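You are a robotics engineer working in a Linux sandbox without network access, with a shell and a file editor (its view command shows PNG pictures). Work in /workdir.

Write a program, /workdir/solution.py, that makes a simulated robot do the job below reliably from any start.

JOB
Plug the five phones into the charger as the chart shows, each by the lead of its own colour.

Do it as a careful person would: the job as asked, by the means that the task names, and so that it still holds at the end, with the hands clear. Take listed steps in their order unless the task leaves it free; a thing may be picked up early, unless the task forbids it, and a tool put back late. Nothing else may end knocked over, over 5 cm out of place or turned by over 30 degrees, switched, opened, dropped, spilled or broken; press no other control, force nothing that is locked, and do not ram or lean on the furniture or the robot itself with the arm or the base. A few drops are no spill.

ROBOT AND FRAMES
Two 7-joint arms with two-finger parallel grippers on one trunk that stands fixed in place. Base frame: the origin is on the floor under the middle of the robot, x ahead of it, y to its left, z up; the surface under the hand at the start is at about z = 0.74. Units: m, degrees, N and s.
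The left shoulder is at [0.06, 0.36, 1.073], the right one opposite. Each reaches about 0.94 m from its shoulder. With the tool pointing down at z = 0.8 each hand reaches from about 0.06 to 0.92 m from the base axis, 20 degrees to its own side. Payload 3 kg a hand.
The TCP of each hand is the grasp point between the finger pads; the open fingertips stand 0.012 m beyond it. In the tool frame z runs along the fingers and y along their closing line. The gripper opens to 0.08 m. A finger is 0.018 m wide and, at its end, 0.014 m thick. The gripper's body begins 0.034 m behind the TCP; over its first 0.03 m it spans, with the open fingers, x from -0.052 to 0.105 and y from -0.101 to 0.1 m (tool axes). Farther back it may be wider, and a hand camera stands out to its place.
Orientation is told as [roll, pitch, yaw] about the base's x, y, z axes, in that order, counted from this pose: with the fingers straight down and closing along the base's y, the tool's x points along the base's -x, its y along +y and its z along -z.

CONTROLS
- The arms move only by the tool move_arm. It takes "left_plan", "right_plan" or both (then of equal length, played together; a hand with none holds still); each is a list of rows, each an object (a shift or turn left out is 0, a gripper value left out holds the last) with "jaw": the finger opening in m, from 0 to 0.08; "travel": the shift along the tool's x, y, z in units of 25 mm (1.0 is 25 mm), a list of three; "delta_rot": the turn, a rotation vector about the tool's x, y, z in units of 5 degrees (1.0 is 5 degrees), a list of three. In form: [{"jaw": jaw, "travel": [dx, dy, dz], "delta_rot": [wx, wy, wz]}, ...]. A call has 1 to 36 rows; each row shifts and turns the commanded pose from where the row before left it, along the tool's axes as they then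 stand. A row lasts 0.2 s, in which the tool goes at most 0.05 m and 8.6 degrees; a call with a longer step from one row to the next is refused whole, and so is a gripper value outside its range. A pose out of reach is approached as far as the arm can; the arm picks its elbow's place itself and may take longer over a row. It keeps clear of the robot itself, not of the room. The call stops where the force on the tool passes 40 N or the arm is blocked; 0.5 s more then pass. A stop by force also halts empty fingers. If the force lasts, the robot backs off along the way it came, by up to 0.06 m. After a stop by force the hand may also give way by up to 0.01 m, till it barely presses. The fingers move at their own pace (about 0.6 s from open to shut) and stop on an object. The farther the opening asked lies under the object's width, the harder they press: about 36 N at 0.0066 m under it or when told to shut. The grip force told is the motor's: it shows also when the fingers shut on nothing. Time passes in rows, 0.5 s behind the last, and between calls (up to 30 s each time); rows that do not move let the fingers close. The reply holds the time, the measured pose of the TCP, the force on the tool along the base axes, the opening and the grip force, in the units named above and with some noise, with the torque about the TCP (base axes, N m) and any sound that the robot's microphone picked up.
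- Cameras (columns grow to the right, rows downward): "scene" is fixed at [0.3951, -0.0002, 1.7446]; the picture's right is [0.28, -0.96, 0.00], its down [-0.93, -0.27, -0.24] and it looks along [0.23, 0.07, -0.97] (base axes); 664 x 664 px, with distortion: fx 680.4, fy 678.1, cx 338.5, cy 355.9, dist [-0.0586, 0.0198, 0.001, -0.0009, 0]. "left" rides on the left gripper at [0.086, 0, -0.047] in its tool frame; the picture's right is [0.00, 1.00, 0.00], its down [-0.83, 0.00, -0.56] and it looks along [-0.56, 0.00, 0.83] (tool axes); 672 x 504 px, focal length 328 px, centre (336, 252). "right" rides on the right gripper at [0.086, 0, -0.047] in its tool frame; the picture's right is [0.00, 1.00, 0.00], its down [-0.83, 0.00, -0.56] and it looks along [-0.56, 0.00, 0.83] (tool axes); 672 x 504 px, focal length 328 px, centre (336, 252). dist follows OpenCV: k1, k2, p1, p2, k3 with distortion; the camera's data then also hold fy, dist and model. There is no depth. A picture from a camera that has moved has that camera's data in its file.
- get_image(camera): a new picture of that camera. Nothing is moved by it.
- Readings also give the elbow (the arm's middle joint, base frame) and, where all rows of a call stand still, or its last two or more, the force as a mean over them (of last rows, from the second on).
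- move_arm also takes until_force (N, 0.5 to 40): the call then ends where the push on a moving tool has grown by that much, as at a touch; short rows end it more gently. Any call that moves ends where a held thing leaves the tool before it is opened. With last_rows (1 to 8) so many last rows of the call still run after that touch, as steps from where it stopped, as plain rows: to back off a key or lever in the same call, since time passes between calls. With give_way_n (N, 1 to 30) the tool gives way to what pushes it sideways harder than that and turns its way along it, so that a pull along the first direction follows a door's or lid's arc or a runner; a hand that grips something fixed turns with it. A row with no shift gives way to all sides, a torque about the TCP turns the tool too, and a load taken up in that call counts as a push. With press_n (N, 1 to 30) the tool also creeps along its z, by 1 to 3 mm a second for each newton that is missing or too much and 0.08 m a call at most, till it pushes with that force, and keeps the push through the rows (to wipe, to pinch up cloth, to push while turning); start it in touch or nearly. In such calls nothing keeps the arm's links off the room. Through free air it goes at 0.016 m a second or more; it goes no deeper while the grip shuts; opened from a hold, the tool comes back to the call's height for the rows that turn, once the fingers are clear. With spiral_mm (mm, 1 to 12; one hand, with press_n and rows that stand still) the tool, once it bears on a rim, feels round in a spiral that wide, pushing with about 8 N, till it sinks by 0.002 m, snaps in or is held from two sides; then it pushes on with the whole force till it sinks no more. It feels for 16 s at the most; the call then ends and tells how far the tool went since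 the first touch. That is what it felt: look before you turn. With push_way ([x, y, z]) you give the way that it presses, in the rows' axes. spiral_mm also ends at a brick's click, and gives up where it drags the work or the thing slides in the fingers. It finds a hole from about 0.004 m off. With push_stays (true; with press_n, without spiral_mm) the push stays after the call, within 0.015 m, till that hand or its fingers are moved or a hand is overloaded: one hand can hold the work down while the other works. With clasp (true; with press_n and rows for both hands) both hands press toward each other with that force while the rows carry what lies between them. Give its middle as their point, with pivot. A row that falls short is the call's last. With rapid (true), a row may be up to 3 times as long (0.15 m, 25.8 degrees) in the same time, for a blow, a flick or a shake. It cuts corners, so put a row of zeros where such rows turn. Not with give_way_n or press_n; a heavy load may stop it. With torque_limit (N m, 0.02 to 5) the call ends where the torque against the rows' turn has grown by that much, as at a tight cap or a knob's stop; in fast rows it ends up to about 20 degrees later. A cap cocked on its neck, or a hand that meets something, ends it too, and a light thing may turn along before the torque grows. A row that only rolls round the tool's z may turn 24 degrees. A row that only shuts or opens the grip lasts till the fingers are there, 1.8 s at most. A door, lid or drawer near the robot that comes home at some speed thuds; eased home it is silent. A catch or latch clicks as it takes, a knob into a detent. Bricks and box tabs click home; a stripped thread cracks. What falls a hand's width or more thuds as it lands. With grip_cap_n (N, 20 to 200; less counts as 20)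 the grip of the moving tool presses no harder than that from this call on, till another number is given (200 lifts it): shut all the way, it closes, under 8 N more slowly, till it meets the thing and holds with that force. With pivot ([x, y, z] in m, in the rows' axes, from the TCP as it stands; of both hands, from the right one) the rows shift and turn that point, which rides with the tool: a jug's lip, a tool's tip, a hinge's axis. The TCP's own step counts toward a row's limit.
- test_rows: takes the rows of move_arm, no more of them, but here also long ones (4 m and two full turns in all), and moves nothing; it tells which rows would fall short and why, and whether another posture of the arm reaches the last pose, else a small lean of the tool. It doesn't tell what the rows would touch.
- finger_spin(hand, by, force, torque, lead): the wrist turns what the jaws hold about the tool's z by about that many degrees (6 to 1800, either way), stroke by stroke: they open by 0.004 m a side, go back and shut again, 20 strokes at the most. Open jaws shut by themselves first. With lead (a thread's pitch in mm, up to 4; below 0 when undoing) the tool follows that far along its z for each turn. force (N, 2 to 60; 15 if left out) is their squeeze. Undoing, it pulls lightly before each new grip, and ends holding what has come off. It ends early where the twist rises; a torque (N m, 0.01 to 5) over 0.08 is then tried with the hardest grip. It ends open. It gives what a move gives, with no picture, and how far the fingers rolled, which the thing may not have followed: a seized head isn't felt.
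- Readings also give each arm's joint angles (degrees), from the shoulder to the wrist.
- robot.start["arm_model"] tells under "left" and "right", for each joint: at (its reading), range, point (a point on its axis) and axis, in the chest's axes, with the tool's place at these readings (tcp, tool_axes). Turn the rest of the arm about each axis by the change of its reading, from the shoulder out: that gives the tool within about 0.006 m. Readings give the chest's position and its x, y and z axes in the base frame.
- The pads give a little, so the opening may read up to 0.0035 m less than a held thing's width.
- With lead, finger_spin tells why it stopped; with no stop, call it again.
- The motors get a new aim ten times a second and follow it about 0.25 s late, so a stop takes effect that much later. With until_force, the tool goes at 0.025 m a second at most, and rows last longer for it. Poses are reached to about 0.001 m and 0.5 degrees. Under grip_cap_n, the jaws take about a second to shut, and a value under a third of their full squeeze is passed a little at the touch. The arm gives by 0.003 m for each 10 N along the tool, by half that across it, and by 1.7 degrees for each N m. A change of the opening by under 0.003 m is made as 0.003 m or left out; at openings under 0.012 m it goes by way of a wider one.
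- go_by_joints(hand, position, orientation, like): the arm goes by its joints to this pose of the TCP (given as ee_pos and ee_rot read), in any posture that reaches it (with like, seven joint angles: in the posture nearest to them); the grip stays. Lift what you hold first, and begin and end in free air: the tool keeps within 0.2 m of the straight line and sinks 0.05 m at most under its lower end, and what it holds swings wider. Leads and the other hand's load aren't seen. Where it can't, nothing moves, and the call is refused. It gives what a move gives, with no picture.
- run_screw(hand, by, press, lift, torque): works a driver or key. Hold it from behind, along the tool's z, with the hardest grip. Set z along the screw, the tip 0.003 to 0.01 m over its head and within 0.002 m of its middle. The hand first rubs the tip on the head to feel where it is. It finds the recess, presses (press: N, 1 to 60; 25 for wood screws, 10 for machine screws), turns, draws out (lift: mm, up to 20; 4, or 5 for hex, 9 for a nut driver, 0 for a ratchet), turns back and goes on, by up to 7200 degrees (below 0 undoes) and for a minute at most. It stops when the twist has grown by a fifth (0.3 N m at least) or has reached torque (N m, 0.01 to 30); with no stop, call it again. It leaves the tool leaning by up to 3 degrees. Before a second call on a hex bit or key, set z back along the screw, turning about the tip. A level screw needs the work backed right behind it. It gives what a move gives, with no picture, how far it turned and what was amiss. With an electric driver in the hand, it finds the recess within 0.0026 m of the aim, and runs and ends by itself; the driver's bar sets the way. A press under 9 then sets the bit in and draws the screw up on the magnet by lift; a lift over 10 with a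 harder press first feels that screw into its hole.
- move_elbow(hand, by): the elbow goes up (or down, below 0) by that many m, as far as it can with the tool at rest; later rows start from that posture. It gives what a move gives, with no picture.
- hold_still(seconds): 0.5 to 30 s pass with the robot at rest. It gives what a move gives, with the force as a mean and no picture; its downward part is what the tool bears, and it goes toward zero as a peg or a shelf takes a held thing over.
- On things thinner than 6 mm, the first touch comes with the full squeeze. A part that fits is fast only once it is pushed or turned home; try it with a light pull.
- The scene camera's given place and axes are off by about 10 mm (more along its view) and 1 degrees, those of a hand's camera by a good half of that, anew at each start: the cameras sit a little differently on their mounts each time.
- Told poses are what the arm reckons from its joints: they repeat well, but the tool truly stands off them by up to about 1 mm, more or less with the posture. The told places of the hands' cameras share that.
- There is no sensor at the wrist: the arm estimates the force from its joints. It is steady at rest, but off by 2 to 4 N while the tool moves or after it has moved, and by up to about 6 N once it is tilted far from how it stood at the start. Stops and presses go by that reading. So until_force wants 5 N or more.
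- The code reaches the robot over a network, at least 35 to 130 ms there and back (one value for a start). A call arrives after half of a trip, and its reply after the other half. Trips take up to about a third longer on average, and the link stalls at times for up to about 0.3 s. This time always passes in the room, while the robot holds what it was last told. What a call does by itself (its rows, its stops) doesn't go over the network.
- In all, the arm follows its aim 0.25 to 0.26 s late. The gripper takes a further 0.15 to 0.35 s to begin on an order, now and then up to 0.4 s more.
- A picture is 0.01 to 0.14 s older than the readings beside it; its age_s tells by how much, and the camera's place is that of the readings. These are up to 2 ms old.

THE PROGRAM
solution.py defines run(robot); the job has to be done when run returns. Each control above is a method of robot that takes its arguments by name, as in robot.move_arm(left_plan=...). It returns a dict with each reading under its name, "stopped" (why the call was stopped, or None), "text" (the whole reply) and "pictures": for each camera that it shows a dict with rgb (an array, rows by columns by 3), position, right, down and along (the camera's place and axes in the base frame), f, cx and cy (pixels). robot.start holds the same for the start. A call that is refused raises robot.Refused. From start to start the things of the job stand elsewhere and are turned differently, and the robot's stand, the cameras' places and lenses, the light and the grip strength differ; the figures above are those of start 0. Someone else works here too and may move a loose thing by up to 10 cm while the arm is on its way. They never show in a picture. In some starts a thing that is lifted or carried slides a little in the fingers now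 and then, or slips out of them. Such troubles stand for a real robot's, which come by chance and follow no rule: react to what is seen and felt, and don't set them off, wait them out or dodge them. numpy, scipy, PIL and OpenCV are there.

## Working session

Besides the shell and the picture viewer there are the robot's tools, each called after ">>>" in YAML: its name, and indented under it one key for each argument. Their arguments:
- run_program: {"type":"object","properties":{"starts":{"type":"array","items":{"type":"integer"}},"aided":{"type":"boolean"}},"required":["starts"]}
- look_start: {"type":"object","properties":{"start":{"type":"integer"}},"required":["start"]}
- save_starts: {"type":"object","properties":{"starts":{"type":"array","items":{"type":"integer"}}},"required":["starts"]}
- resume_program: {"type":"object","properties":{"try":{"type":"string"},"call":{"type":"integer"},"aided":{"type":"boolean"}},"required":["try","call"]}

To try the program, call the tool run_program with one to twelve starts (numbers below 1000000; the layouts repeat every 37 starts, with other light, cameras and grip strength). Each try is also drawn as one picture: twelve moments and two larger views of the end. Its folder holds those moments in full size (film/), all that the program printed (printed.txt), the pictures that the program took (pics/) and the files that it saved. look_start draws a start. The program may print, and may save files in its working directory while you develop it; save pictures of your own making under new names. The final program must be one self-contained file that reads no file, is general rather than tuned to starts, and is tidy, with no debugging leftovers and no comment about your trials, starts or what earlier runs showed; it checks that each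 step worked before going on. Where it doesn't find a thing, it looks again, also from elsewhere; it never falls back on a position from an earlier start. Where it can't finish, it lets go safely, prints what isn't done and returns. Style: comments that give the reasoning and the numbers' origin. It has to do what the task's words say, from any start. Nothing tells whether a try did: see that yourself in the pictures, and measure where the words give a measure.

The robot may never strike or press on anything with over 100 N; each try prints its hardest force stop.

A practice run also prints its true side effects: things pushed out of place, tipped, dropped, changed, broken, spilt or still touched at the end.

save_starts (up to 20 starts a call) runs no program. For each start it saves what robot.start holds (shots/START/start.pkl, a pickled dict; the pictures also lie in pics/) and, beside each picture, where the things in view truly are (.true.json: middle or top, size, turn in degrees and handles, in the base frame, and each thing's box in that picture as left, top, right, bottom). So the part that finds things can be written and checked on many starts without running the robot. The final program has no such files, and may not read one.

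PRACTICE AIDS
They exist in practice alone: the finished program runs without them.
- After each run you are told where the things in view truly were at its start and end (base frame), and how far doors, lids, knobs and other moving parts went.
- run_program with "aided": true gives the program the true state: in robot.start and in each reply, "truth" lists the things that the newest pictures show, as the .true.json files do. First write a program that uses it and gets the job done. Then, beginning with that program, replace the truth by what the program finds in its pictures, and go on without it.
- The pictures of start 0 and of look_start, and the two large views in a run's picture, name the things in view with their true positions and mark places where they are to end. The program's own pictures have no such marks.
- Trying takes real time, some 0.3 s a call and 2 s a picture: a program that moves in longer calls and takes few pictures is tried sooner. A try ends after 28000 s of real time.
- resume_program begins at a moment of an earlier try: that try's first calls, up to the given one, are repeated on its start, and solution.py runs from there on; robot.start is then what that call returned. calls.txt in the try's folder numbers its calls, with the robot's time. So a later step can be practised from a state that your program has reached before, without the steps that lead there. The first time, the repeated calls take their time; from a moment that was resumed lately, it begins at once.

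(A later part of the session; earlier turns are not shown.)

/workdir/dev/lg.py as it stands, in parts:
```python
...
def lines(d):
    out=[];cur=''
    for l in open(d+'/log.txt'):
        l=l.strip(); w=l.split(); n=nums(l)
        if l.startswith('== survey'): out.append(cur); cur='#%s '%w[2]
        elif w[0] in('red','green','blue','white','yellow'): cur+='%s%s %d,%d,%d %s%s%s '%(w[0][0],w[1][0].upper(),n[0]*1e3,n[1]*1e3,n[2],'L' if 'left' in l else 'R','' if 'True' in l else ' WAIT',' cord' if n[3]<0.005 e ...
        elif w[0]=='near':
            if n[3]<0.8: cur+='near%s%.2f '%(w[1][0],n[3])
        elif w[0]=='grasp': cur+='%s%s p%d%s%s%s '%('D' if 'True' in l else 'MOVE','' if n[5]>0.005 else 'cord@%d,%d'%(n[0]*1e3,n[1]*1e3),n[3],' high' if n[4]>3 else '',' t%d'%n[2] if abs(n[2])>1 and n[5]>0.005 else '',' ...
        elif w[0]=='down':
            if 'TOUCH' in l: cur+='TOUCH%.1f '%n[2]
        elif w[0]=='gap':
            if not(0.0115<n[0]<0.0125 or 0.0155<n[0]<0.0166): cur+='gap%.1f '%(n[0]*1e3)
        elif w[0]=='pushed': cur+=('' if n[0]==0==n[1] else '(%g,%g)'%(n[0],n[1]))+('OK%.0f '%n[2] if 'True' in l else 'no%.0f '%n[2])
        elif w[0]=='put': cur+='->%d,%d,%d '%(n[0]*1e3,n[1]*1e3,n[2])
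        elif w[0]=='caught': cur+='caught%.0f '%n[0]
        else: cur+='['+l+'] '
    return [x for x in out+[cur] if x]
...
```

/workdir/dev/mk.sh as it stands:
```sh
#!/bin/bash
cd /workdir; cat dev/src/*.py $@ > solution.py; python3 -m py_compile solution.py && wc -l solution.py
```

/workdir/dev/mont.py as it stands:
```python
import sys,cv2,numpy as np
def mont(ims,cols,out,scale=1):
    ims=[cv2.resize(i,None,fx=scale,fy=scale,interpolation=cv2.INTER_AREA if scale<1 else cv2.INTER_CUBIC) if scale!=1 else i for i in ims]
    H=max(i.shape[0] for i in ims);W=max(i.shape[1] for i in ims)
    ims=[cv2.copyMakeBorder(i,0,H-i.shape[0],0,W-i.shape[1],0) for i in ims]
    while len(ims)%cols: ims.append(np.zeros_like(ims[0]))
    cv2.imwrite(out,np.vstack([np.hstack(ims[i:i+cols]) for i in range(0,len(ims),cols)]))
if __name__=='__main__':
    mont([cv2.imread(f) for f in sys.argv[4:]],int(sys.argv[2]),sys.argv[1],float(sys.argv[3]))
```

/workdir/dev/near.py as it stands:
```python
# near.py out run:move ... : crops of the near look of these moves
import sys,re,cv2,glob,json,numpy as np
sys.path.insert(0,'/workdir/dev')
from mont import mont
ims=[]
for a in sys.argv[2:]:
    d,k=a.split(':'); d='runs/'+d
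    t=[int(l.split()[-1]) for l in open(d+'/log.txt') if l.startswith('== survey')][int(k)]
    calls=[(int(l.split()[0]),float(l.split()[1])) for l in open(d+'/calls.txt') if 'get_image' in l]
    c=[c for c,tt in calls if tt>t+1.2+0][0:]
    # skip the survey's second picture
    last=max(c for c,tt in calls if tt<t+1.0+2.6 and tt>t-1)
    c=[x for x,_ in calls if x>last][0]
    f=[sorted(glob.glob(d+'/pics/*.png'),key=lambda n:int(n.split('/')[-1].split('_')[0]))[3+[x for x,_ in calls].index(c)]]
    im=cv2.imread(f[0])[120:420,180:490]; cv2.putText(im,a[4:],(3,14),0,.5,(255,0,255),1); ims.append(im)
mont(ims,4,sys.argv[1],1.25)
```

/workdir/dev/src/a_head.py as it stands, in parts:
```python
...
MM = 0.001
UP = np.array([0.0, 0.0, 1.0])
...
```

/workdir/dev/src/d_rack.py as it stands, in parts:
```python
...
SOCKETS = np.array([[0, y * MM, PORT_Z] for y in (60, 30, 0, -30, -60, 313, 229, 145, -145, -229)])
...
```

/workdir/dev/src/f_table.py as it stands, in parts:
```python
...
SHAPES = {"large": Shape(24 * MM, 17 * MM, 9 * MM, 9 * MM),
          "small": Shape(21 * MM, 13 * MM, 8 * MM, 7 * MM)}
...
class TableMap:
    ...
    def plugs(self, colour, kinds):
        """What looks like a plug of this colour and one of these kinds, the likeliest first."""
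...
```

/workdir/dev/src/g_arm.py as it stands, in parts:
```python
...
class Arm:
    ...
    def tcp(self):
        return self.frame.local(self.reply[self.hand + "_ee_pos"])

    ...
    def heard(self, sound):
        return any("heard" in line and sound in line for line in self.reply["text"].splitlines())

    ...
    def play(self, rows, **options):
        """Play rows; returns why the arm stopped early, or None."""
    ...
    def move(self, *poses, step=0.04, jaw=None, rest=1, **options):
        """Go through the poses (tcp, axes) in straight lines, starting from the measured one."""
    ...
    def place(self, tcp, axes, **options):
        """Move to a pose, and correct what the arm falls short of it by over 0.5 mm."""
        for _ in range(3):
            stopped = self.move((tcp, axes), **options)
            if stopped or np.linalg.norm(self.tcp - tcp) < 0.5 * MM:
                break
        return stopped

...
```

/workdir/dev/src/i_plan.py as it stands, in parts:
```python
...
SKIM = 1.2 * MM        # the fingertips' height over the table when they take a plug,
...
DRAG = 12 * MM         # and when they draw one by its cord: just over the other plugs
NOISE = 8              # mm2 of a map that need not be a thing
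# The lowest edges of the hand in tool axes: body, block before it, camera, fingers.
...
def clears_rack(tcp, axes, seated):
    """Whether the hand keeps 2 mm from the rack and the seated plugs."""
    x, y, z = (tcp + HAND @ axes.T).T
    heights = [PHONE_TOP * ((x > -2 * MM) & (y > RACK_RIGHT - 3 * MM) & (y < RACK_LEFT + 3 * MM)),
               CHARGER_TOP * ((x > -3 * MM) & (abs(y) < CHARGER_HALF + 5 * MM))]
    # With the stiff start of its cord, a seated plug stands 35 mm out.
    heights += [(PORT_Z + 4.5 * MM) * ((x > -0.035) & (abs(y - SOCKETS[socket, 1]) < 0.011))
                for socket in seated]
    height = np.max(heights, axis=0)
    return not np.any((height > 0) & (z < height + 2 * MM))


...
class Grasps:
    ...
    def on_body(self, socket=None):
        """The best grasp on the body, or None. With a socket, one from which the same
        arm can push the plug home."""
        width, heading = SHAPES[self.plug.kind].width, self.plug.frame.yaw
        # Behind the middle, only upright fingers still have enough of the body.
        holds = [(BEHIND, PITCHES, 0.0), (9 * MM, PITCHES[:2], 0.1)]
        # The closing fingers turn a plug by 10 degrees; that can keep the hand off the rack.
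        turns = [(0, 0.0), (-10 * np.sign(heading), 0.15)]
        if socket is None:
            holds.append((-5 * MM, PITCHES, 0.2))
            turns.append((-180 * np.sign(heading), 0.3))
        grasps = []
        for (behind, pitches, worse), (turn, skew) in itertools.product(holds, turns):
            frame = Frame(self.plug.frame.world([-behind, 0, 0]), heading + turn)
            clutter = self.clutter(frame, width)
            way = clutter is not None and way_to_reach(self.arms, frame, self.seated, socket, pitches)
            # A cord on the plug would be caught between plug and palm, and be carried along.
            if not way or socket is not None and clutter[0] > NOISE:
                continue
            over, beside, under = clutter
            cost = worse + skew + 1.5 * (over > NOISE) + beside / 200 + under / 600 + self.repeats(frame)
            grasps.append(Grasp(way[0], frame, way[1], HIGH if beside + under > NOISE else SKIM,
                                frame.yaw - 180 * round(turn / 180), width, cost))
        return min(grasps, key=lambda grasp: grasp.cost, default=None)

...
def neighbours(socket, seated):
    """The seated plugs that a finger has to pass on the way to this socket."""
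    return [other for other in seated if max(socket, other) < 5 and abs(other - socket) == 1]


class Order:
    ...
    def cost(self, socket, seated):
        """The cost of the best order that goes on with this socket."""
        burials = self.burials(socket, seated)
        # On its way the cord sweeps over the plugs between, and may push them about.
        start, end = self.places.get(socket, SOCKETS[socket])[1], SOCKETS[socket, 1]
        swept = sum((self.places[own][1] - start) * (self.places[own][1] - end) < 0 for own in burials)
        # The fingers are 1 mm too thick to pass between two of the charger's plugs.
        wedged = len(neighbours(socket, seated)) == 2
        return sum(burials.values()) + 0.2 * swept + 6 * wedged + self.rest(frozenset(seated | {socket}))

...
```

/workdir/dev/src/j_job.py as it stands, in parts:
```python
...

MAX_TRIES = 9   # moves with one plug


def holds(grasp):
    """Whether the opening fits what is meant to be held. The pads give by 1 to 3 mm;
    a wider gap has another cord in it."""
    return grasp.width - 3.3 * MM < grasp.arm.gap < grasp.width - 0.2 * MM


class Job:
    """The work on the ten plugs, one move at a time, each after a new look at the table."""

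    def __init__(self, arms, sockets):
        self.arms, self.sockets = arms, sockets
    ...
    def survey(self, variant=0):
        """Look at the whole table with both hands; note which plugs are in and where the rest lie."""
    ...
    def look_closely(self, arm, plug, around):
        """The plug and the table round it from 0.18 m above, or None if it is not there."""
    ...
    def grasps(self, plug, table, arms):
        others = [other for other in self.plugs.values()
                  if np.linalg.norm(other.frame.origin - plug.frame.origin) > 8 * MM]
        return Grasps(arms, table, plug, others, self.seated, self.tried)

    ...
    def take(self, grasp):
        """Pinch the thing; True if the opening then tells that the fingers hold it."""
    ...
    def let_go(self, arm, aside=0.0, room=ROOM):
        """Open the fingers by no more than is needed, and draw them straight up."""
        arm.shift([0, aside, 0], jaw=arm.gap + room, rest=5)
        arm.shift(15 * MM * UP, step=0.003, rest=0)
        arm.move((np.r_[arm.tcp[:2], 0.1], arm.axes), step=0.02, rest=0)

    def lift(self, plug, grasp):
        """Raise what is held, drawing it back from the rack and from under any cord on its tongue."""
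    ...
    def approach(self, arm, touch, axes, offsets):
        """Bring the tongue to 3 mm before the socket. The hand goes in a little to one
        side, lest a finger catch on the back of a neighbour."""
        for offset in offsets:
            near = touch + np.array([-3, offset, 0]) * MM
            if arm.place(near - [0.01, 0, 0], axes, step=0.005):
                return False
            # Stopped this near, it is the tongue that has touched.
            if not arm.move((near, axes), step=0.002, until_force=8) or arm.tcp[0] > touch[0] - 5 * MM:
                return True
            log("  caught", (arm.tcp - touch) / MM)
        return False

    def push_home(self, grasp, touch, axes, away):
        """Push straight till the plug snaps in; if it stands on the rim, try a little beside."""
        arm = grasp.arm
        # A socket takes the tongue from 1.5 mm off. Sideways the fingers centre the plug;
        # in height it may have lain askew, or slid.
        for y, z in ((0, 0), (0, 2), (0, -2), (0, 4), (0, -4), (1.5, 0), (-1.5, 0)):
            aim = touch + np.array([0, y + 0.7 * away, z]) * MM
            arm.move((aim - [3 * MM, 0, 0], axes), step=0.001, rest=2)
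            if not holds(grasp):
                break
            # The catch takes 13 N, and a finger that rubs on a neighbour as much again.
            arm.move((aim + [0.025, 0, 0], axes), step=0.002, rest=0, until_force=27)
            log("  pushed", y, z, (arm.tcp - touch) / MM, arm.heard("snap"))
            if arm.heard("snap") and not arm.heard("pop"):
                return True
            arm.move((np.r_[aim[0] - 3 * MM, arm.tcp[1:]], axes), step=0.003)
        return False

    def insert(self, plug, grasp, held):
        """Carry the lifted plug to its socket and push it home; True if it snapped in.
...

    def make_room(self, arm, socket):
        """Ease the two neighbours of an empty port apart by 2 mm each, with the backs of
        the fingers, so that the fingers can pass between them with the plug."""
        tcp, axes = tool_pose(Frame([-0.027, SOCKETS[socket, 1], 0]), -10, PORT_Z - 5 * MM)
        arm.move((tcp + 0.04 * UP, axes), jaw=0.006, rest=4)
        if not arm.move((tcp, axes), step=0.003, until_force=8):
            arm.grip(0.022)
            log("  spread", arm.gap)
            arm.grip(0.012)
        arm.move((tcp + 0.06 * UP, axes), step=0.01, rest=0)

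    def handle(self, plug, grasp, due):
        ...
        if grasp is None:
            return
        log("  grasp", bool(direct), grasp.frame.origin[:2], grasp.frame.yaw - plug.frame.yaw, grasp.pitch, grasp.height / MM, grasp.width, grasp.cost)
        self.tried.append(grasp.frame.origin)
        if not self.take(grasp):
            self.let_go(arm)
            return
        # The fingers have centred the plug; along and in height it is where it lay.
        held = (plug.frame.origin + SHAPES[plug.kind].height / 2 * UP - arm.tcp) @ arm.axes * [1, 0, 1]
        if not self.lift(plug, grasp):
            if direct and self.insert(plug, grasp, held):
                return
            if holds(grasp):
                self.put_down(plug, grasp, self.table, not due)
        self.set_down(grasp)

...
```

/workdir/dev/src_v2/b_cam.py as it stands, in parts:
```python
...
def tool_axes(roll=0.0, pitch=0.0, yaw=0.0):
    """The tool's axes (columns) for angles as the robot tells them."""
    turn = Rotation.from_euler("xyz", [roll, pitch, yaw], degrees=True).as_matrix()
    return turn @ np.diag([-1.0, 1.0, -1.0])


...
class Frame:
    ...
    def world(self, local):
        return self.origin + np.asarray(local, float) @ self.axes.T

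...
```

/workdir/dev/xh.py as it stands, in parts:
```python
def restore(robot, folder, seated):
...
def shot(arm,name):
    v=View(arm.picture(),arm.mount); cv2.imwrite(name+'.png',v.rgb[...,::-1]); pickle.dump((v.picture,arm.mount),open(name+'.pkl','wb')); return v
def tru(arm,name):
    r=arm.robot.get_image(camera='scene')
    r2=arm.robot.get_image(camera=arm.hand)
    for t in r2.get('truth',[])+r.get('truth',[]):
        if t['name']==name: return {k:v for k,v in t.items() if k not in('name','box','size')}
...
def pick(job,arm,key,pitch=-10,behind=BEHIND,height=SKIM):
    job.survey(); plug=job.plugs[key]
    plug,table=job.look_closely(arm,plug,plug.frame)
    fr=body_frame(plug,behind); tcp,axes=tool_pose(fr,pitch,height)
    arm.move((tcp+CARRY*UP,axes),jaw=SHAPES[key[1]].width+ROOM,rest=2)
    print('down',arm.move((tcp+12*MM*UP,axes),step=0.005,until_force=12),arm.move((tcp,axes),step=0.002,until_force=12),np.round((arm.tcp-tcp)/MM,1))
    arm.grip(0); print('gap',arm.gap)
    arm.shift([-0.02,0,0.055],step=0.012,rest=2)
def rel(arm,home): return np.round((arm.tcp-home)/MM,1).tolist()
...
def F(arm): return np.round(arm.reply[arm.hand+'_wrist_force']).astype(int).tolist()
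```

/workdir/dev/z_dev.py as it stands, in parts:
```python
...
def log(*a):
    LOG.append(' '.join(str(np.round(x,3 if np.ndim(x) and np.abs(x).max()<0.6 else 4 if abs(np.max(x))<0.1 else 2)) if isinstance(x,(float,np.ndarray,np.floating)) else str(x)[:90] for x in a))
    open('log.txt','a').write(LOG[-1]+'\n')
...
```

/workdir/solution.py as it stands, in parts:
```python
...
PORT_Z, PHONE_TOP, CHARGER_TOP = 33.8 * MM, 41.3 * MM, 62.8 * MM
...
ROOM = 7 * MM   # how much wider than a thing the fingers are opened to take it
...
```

View /workdir/v/a.png

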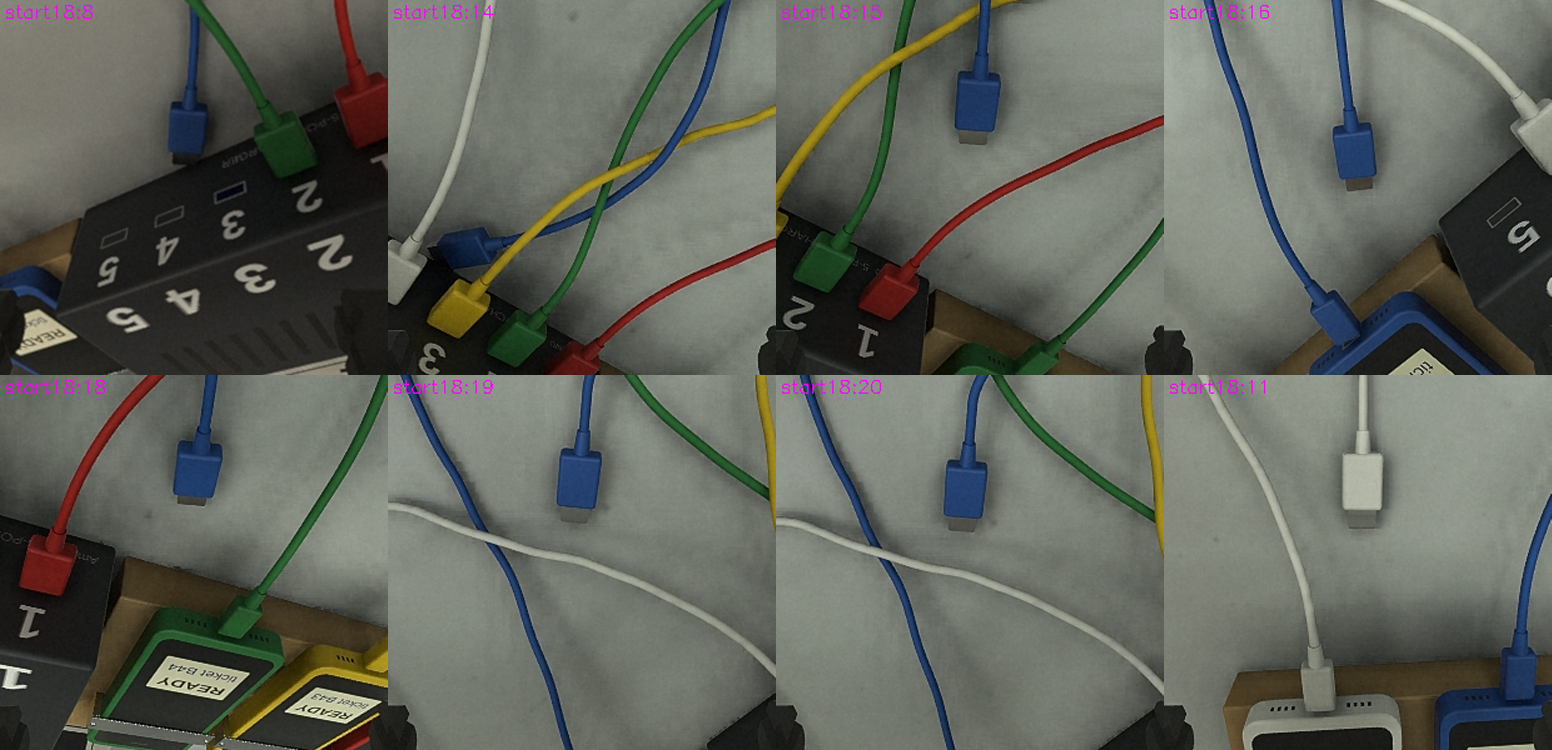

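```bash
cd /workdir; cat dev/xh.py; grep -n survey runs/020_start18/log.txt | tail -10; grep get_image runs/020_start18/calls.txt | tail -22 | cut -c1-60; grep -A12 "survey 19" runs/020_start18/log.txt
```

```text
def restore(robot, folder, seated):
    st=pickle.load(open('/workdir/runs/%s/state.pkl'%folder,'rb'))
    arms=[Arm(robot,h) for h in SIDE] if 'arm_model' in robot.start else None
    if arms is None:
        s0=pickle.load(open('/workdir/shots/0/start.pkl','rb'))
        for k in ('arm_model','chest position','chest axes'): robot.start.setdefault(k,s0[k])
        arms=[Arm(robot,h) for h in SIDE]
    r=robot.hold_still(seconds=0.5)
    for a in arms:
        a.mount=st['mounts'][a.hand]; a.frame=Frame(*st['frames'][a.hand]); a.reply=r
    job=Job(arms,st['sockets']); job.seated=set(seated)
    return job
def shot(arm,name):
    v=View(arm.picture(),arm.mount); cv2.imwrite(name+'.png',v.rgb[...,::-1]); pickle.dump((v.picture,arm.mount),open(name+'.pkl','wb')); return v
def tru(arm,name):
    r=arm.robot.get_image(camera='scene')
    r2=arm.robot.get_image(camera=arm.hand)
    for t in r2.get('truth',[])+r.get('truth',[]):
        if t['name']==name: return {k:v for k,v in t.items() if k not in('name','box','size')}
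def force(arm):
    arm.reply=arm.robot.hold_still(seconds=0.6); return np.array(arm.reply[arm.hand+'_wrist_force'])
def pick(job,arm,key,pitch=-10,behind=BEHIND,height=SKIM):
    job.survey(); plug=job.plugs[key]
    plug,table=job.look_closely(arm,plug,plug.frame)
    fr=body_frame(plug,behind); tcp,axes=tool_pose(fr,pitch,height)
    arm.move((tcp+CARRY*UP,axes),jaw=SHAPES[key[1]].width+ROOM,rest=2)
    print('down',arm.move((tcp+12*MM*UP,axes),step=0.005,until_force=12),arm.move((tcp,axes),step=0.002,until_force=12),np.round((arm.tcp-tcp)/MM,1))
    arm.grip(0); print('gap',arm.gap)
    arm.shift([-0.02,0,0.055],step=0.012,rest=2)
def rel(arm,home): return np.round((arm.tcp-home)/MM,1).tolist()
def shove(arm,home,extra=14):
    x=arm.tcp[0]
    st=arm.move((np.r_[home[0]+extra*MM,arm.tcp[1:]],arm.axes),step=0.002,until_force=28,rest=0)
    print(' shove',rel(arm,home),np.round(arm.reply[arm.hand+'_wrist_force']),arm.heard('snap'),arm.heard('pop'),(st or '')[:60]); return arm.heard('snap')
def F(arm): return np.round(arm.reply[arm.hand+'_wrist_force']).astype(int).tolist()
80:== survey 14 [0, 1, 2, 3, 5, 6, 7, 8, 9] t 485
87:== survey 15 [0, 1, 2, 3, 5, 6, 7, 8, 9] t 516
101:== survey 16 [0, 1, 2, 3, 5, 6, 7, 8, 9] t 592
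115:== survey 17 [0, 1, 2, 3, 5, 6, 7, 8, 9] t 671
129:== survey 18 [0, 1, 2, 3, 5, 6, 7, 8, 9] t 749
143:== survey 19 [0, 1, 2, 3, 5, 6, 7, 8, 9] t 831
157:== survey 20 [0, 1, 2, 3, 5, 6, 7, 8, 9] t 911
171:== survey 21 [0, 1, 2, 3, 5, 6, 7, 8, 9] t 992
172:== survey 22 [0, 1, 2, 3, 5, 6, 7, 8, 9] t 995
173:== survey 23 [0, 1, 2, 3, 5, 6, 7, 8, 9] t 1000
302 521.5 s get_image
339 589.6 s get_image
341 592.2 s get_image
344 597.7 s get_image
383 668.9 s get_image
385 671.5 s get_image
388 677.0 s get_image
427 747.2 s get_image
429 749.8 s get_image
432 755.5 s get_image
471 828.6 s get_image
473 831.2 s get_image
476 836.9 s get_image
514 908.8 s get_image
516 911.5 s get_image
519 916.9 s get_image
558 990.1 s get_image
560 992.8 s get_image
562 995.2 s get_image
564 996.9 s get_image
566 1000.1 s get_image
568 1001.8 s get_image
== survey 19 [0, 1, 2, 3, 5, 6, 7, 8, 9] t 831
blue large [-0.152 -0.03 ] -57.75 right True 0.017 0.0
  near large [-0.153 -0.031] -51.5 0.97 pitch 15
  grasp True [-0.155 -0.029] 0.0 -10 1.2 0.017 0.0
  down [-0.394 -0.061  0.457] None
  gap 0.0164
  pushed 0 0 [ 2.46 -0.21  0.42] False
  pushed 0 2 [4.16 0.09 2.62] False
  pushed 0 -2 [ 2.06  0.38 -2.98] False
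  pushed 0 4 [4.76 0.29 3.12] False
  pushed 0 -4 [ 1.96 -0.62 -4.28] False
  pushed 1.5 0 [2.36 0.49 0.02] False
  pushed -1.5 0 [ 2.26 -2.31 -0.58] False
```

```bash
cd /workdir; python3 - <<'E'
s=open('dev/xh.py').read()
a=s.index('def pick('); b=s.index('def rel(')
s=s[:a]+'''def pick(job,key,height=None):
    job.survey(); plug=job.plugs[key]; socket=job.sockets[key]
    g=job.grasps(plug,job.table,job.arms).on_body(socket); arm=g.arm
    plug,table=job.look_closely(arm,plug,g.frame)
    g=job.grasps(plug,table,[arm]).on_body(socket)
    if height: g=g._replace(height=height)
    print('take',job.take(g),g.pitch,g.height,arm.gap)
    held=(plug.frame.origin + SHAPES[plug.kind].height / 2 * UP - arm.tcp) @ arm.axes * [1, 0, 1]
    job.lift(plug,g)
    return arm,plug,g,held
'''+s[b:]
open('dev/xh.py','w').write(s)
E
cat > dev/x20.py <<'E'
def run(robot):
    job=restore(robot,'020_start18',[0,1,2,3,5,6,7,8,9])
    job.arms[0].parked=False
    arm,plug,g,held=pick(job,('blue','large'))
    arm.play([{},{}]); shot(arm,'h0')
    shape=SHAPES['large']; socket=4
    axes=tool_axes(0,g.pitch,0)
    touch=SOCKETS[socket]-[shape.length/2+shape.tongue,0,0]-axes@held
    arm.move((np.array([touch[0]-0.013,touch[1],touch[2]+0.015]),axes),step=0.02)
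    arm.place(touch+[-0.013,-0.003,0],axes,step=0.005)
    shot(arm,'h1'); print(tru(arm,'blue large plug'), arm.frame.world(arm.tcp+axes@held))
    edge=held+np.array([12,0,-4.5])*MM@axes
    for th in (0,8,16,24):
        ax=tool_axes(0,g.pitch-th,0)
        t=SOCKETS[socket]+np.array([-9,0,-4.5])*MM-ax@edge
        arm.place(t+[-0.004,-0.0007,0],ax,step=0.002)
        shot(arm,'p%d'%th)
        arm.move((t+[0.025,-0.0007,0],ax),step=0.002,rest=0,until_force=27)
        print(th,rel(arm,t),F(arm),arm.reply[arm.hand+'_ft_torque'],arm.heard('snap'))
        shot(arm,'q%d'%th)
        if arm.heard('snap'): break
        arm.move((np.r_[t[0]-0.006,arm.tcp[1:]],ax),step=0.003)
E
dev/mk.sh dev/z_dev.py dev/xh.py dev/x20.py
```

```text
1380 solution.py
```

>>> resume_program:
  try: "020_start18"
  call: 473
  aided: true

```text
start 18: the program ran to its end; ended at 878 s after 41 calls; force stops 0; side effects: ch blue b is still touched; ch white b is still touched; picture: runs/021_start18/film.png
truly, at the start (base frame, m): red charging lead middle [0.604, 0.229, 0.742]; red small plug middle [0.721, 0.298, 0.744], turned -73.0 degrees; red large plug middle [0.74, 0.236, 0.744], turned -73.0 degrees; yellow charging lead middle [0.527, 0.061, 0.743]; yellow small plug middle [0.621, 0.159, 0.744], turned -57.0 degrees; yellow large plug middle [0.655, 0.105, 0.745], turned -57.0 degrees; green charging lead middle [0.602, 0.122, 0.744]; green small plug middle [0.731, 0.084, 0.744], turned -126.0 degrees; green large plug middle [0.693, 0.032, 0.744], turned -126.0 degrees; blue charging lead middle [0.612, 0.029, 0.743]; blue small plug middle [0.701, -0.072, 0.744], turned -125.0 degrees; blue large plug middle [0.738, -0.02, 0.744], turned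 -125.0 degrees; white charging lead middle [0.567, -0.26, 0.742]; white small plug middle [0.702, -0.277, 0.744], turned -84.0 degrees; white large plug middle [0.695, -0.213, 0.744], turned -84.0 degrees
truly, at the end (base frame, m): red charging lead middle [0.66, 0.18, 0.757]; red small plug middle [0.776, 0.307, 0.774], turned -90.0 degrees; red large plug middle [0.776, 0.054, 0.774], turned -91.0 degrees; yellow charging lead middle [0.657, 0.11, 0.755]; yellow small plug middle [0.776, 0.223, 0.774], turned -90.0 degrees; yellow large plug middle [0.776, -0.006, 0.774], turned -93.0 degrees; green charging lead middle [0.657, 0.053, 0.756]; green small plug middle [0.776, 0.139, 0.774], turned -90.0 degrees; green large plug middle [0.776, 0.024, 0.774], turned -90.0 degrees; blue charging lead middle [0.656, -0.069, 0.755]; blue small plug middle [0.775, -0.148, 0.774], turned -103.0 degrees; blue large plug middle [0.777, -0.066, 0.774], turned -90.0 degrees; white charging lead middle [0.653, -0.133, 0.756]; white small plug middle [0.776, -0.235, 0.774], turned -90.0 degrees; white large plug middle [0.776, -0.035, 0.774], turned -95.0 degrees; charging chart middle [1.047, -0.064, 0.847], turned -90.0 degrees
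truly, parts that move: brown box right front ear turns from 90 (shut) to 0 (open) degrees: -0 at the start, -0 to -0 on the way, -0 at the end
take True -10 0.0012 0.0164
{'centre': [0.754, -0.069, 0.775], 'yaw': -91.0, 'tilt': 75, 'foot_top_z': [0.767, 0.784]} [ 0.74960617 -0.06920569  0.77394256]
0 [1.0, -0.8, -0.2] [1, 0, -1] [0.23, 0.3, -0.08] False
8 [6.9, 0.2, 0.9] [-1, 2, 1] [-0.16, -0.07, 0.02] False
16 [10.8, 0.3, 0.5] [-5, 0, 2] [0.0, 0.16, -0.03] True
```

```bash
cd /workdir; python3 - <<'E'
import sys,cv2
sys.path.insert(0,'dev')
from mont import mont
ims=[]
for n in 'h0 h1 p0 q0 p8 q8 p16 q16'.split():
    im=cv2.imread('runs/021_start18/%s.png'%n)[140:340,246:426].copy(); cv2.putText(im,n,(3,14),0,.5,(255,0,255),1); ims.append(im)
mont(ims,4,'v/a.png',2)
E
```

```text
(no output)
```

View /workdir/v/a.png

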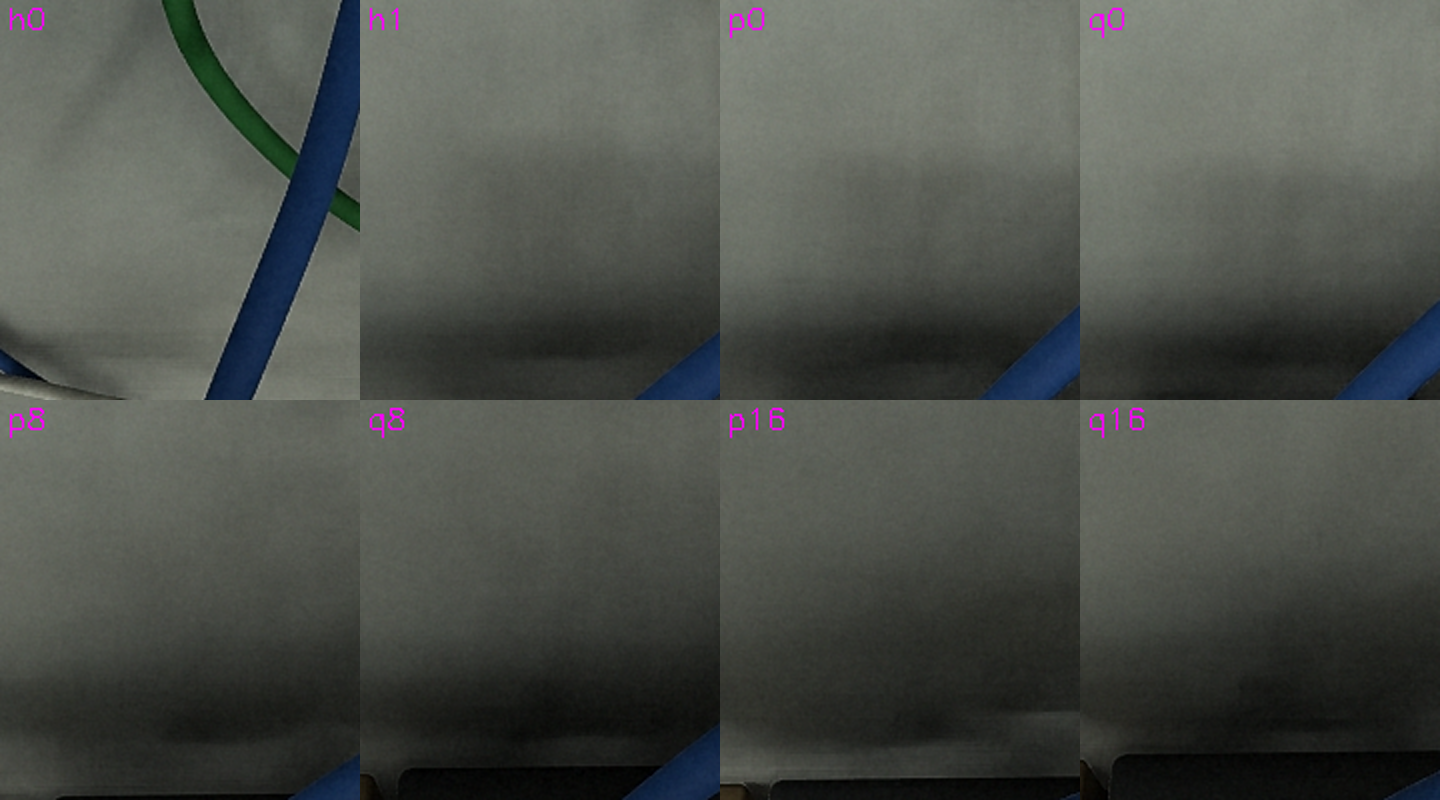

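```bash
cd /workdir; python3 - <<'E'
import sys,cv2
sys.path.insert(0,'dev')
from mont import mont
ims=[]
for n in 'h0 h1 p0 q0 p8 q8 p16 q16'.split():
    im=cv2.imread('runs/021_start18/%s.png'%n)[304:504,270:450].copy(); im=cv2.convertScaleAbs(im,alpha=1.8); cv2.putText(im,n,(3,14),0,.5,(255,0,255),1); ims.append(im)
mont(ims,4,'v/a.png',2)
E
```

```text
(no output)
```

View /workdir/v/a.png

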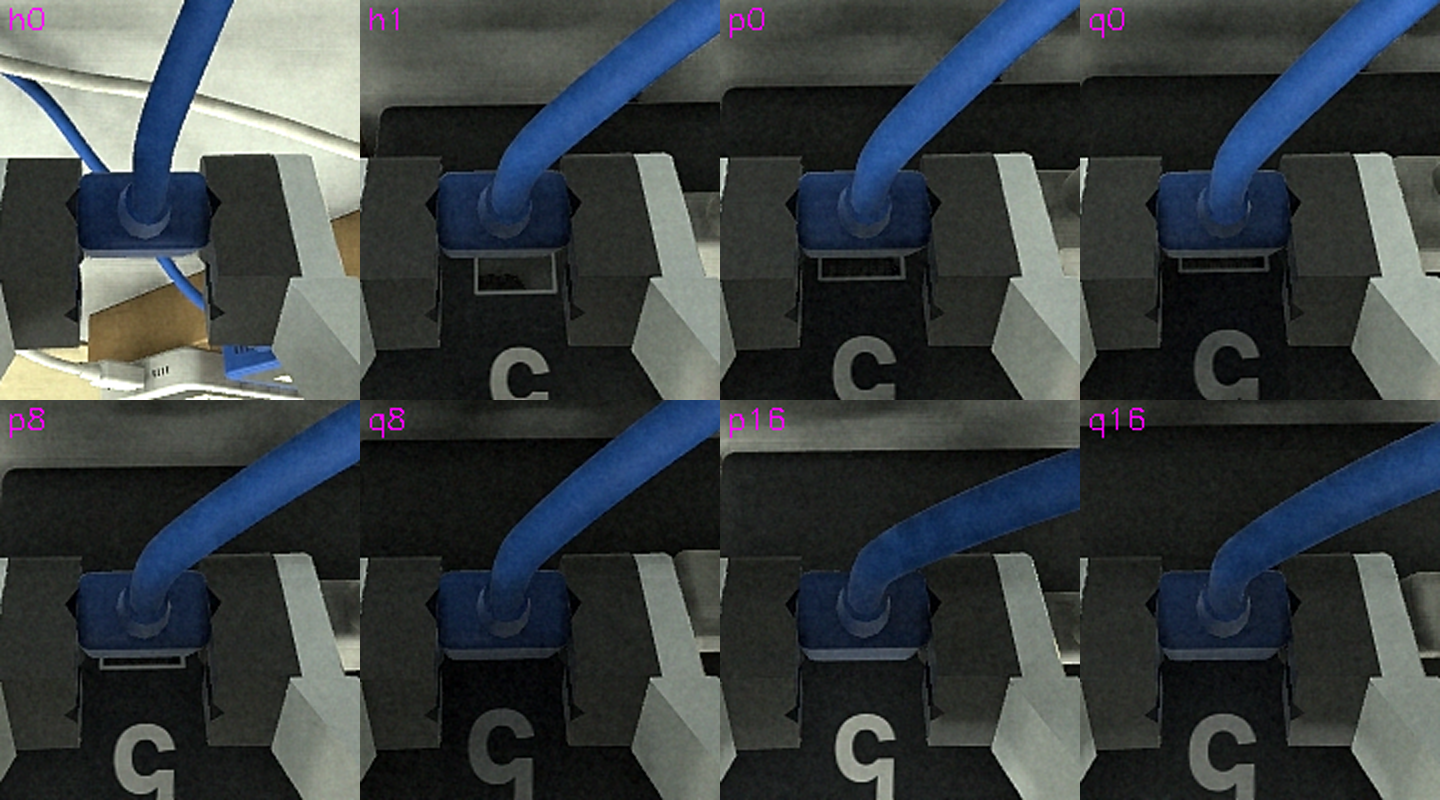

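```bash
cd /workdir; python3 dev/near.py v/a.png 020_start22:8 020_start20:11 020_start20:12 020_start17:10; grep -A7 "survey 8" runs/020_start22/log.txt;  python3 dev/mont.py v/b.png 2 0.8 runs/020_start20/map{00,02,11,12}.png runs/020_start17/map{02,11}.png; python3 dev/mont.py v/a.png 1 1 v/a.png v/b.png; grep -n -i "pop\|force on\|passed" runs/020_start22/calls.txt runs/020_start20/calls.txt runs/020_start23/calls.txt| head
```

```text
== survey 8 [2, 3, 4, 5, 6, 7, 8, 9] t 392
green large [-0.042 -0.025] 18.5 right True 0.004 1.7
  near large [-0.042 -0.026] 18.5 0.93 pitch 15
  grasp True [-0.051 -0.029] -10.0 -10 4.4 0.017 0.59
  down [ 0.03  -0.234  0.18 ] None
  gap 0.016
  pushed 0 0 [ 9.36  0.77 -0.17] True
not plugged white large
```

View /workdir/v/a.png

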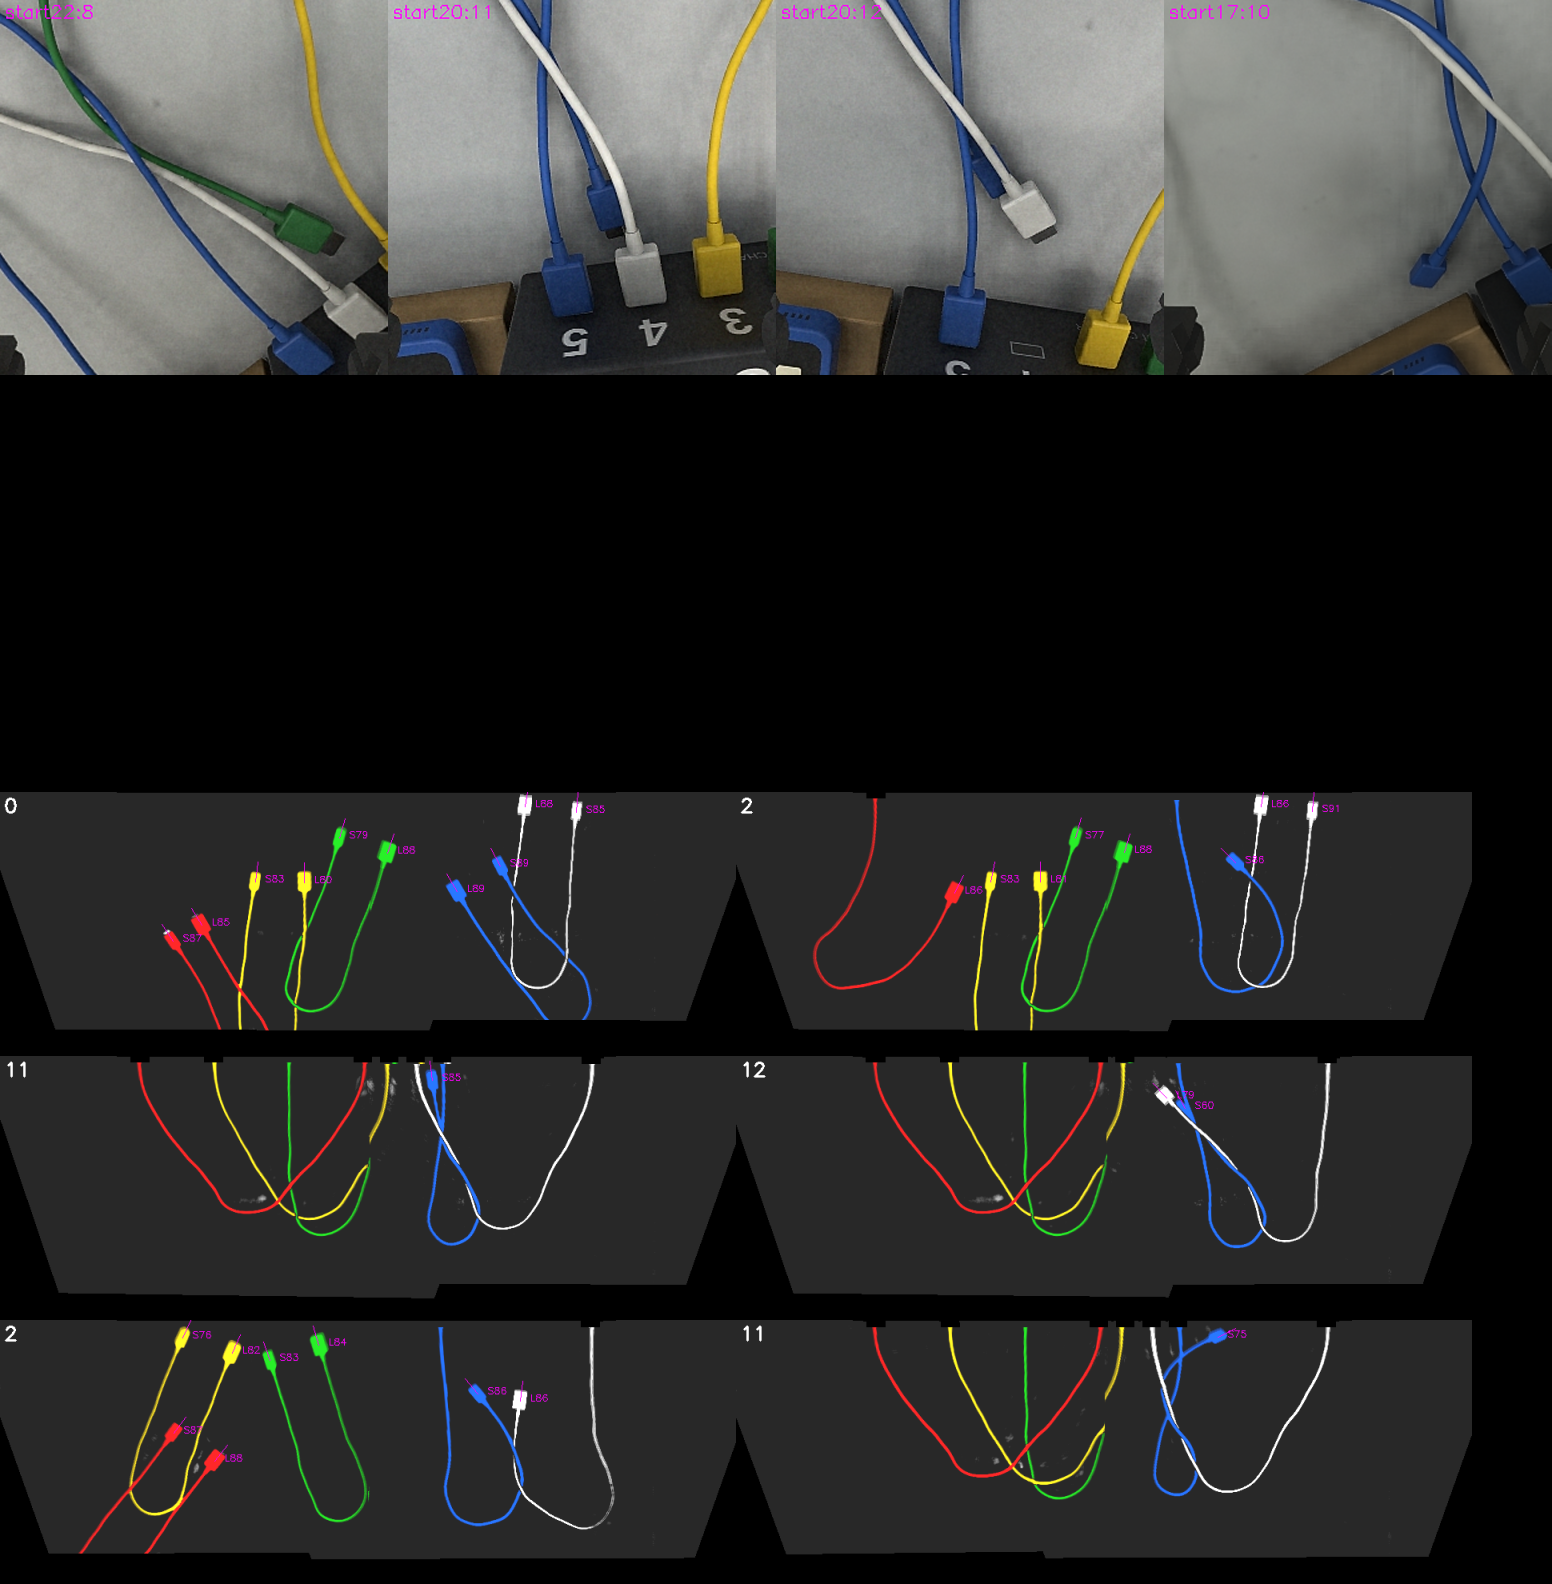

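```bash
cd /workdir; cp -r dev/src dev/src_v3; python3 - <<'E'
import re
p='dev/src/j_job.py'; s=open(p).read()
a=s.index('    def push_home('); b=s.index('    def make_room(')
s=s[:a]+'''    def push_home(self, grasp, socket, tip, away):
        """Push straight till the plug snaps in; if it stands on the rim, aim a little otherwise."""
        arm = grasp.arm
        for tilt, y, z in SEARCH:
            # Beyond 42 degrees the camera would come down on the cords.
            touch, axes = at_socket(socket, tip, max(grasp.pitch - tilt, -42))
            aim = touch + np.array([0, y + 0.7 * away, z]) * MM
            arm.move((np.r_[arm.tcp[0] + (aim - arm.axes @ tip + axes @ tip - aim)[0] * 0, aim[1:]] * 0 + aim - [4 * MM, 0, 0], axes), step=0.001, rest=2)
            if not holds(grasp):
                break
            # The catch takes 13 N, and a finger that rubs on a neighbour as much again.
            arm.move((aim + [0.025, 0, 0], axes), step=0.002, rest=0, until_force=27)
            log("  pushed", tilt, y, z, (arm.tcp - touch) / MM, arm.heard("snap"))
            if arm.heard("snap") and not arm.heard("pop"):
                return True
            arm.move((np.r_[aim[0] - 4 * MM, arm.tcp[1:]], axes), step=0.003)
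        return False

    def insert(self, plug, grasp, tip):
        """Carry the lifted plug to its socket and push it home; True if it snapped in.
        tip is the end of its tongue in the tool's axes."""
        arm, socket = grasp.arm, self.sockets[plug.colour, plug.kind]
        touch, axes = at_socket(socket, tip, grasp.pitch)
        above = np.array([touch[0] - 0.014, touch[1], max(arm.tcp[2], touch[2] + 0.015)])
        beside = neighbours(socket, self.seated)
        away = sum(other - socket for other in beside)
        if arm.move((above, axes), step=0.02):
            return False
        offsets = [3 * away, 5 * away] if away else [0, 1, -1] if beside else [0]
        if self.approach(arm, touch, axes, offsets) and self.push_home(grasp, socket, tip, away):
            self.seated.add(socket)
            self.let_go(arm, MM * away, 3 * MM if beside else ROOM)
            return True
        arm.move((np.r_[above[0], arm.tcp[1:]], arm.axes), (above, axes), step=0.005)
        return False

'''+s[b:]
s=s.replace('''np.r_[arm.tcp[0] + (aim - arm.axes @ tip + axes @ tip - aim)[0] * 0, aim[1:]] * 0 + aim''','aim')
s=s.replace('''MAX_TRIES = 9   # moves with one plug
''','''MAX_TRIES = 9   # moves with one plug
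# A socket takes the tongue from 1.5 mm and 5 degrees off. Sideways the fingers centre the
# plug; but its cord may have held it nose down on the table, its nose may have lain on a
# cord, or it may have slid. So these are tried in turn: degrees nose up, mm left, mm up.
SEARCH = ((0, 0, 0), (8, 0, 1.3), (16, 0, 2.3), (0, 0, 2.5), (0, 0, -2.5), (-8, 0, -4.5),
          (24, 0, 2.3), (8, 0, 4), (0, 1.5, 0), (0, -1.5, 0))


def at_socket(socket, tip, pitch):
    """The pose in which the held plug's tip, given in the tool's axes, is at the socket's mouth."""
    axes = tool_axes(0, pitch, 0)
    return SOCKETS[socket] - axes @ tip, axes
''')
s=s.replace('''        """Bring the tongue to 3 mm before''','''        """Bring the tongue to 4 mm before''').replace('near = touch + np.array([-3, offset, 0]) * MM','near = touch + np.array([-4, offset, 0]) * MM').replace('arm.tcp[0] > touch[0] - 5 * MM','arm.tcp[0] > touch[0] - 6 * MM')
s=s.replace('''        held = (plug.frame.origin + SHAPES[plug.kind].height / 2 * UP - arm.tcp) @ arm.axes * [1, 0, 1]
''','''        shape = SHAPES[plug.kind]
        middle = plug.frame.origin + shape.height / 2 * UP
        tongue = (shape.length / 2 + shape.tongue) * grasp.frame.axes[:, 0]
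        tip = (middle + tongue - arm.tcp) @ arm.axes * [1, 0, 1]
''').replace('self.insert(plug, grasp, held)','self.insert(plug, grasp, tip)')
open(p,'w').write(s)

p='dev/src/i_plan.py'; s=open(p).read()
s=s.replace('''    # With the stiff start of its cord, a seated plug stands 35 mm out.
    heights += [(PORT_Z + 4.5 * MM) * ((x > -0.035) &''','''    # A seated plug is levered out if its cord is pressed down within 60 mm of the socket.
    heights += [(PORT_Z + 4.5 * MM) * ((x > -0.06) &''')
s=s.replace('''        if socket is None:
            holds.append''','''        # Between two neighbours the fingers have to stay as far back and up as they can.
        wedged = socket is not None and len(neighbours(socket, self.seated)) == 2
        if wedged:
            holds.pop(0)
        if socket is None:
            holds.append''')
s=s.replace('HIGH if beside + under > NOISE else SKIM','HIGH if wedged or beside + under > NOISE else SKIM')
s=s.replace('6 * wedged','WEDGED * wedged').replace('NOISE = 8 ','WEDGED = -0.5\nNOISE = 8 ')
open(p,'w').write(s)

p='dev/lg.py'; s=open(p).read()
s=s.replace("""cur+=('' if n[0]==0==n[1] else '(%g,%g)'%(n[0],n[1]))+('OK%.0f '%n[2] if 'True' in l else 'no%.0f '%n[2])""","""cur+=('' if n[0]==0==n[1]==n[2] else '(%g,%g,%g)'%(n[0],n[1],n[2]))+('OK%.0f '%n[3] if 'True' in l else 'no%.0f '%n[3])""")
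open(p,'w').write(s)
E
dev/mk.sh dev/z_dev.py; grep -n "aim - \[4" solution.py
```

```text
1338 solution.py
1210:            arm.move((aim - [4 * MM, 0, 0], axes), step=0.001, rest=2)
```

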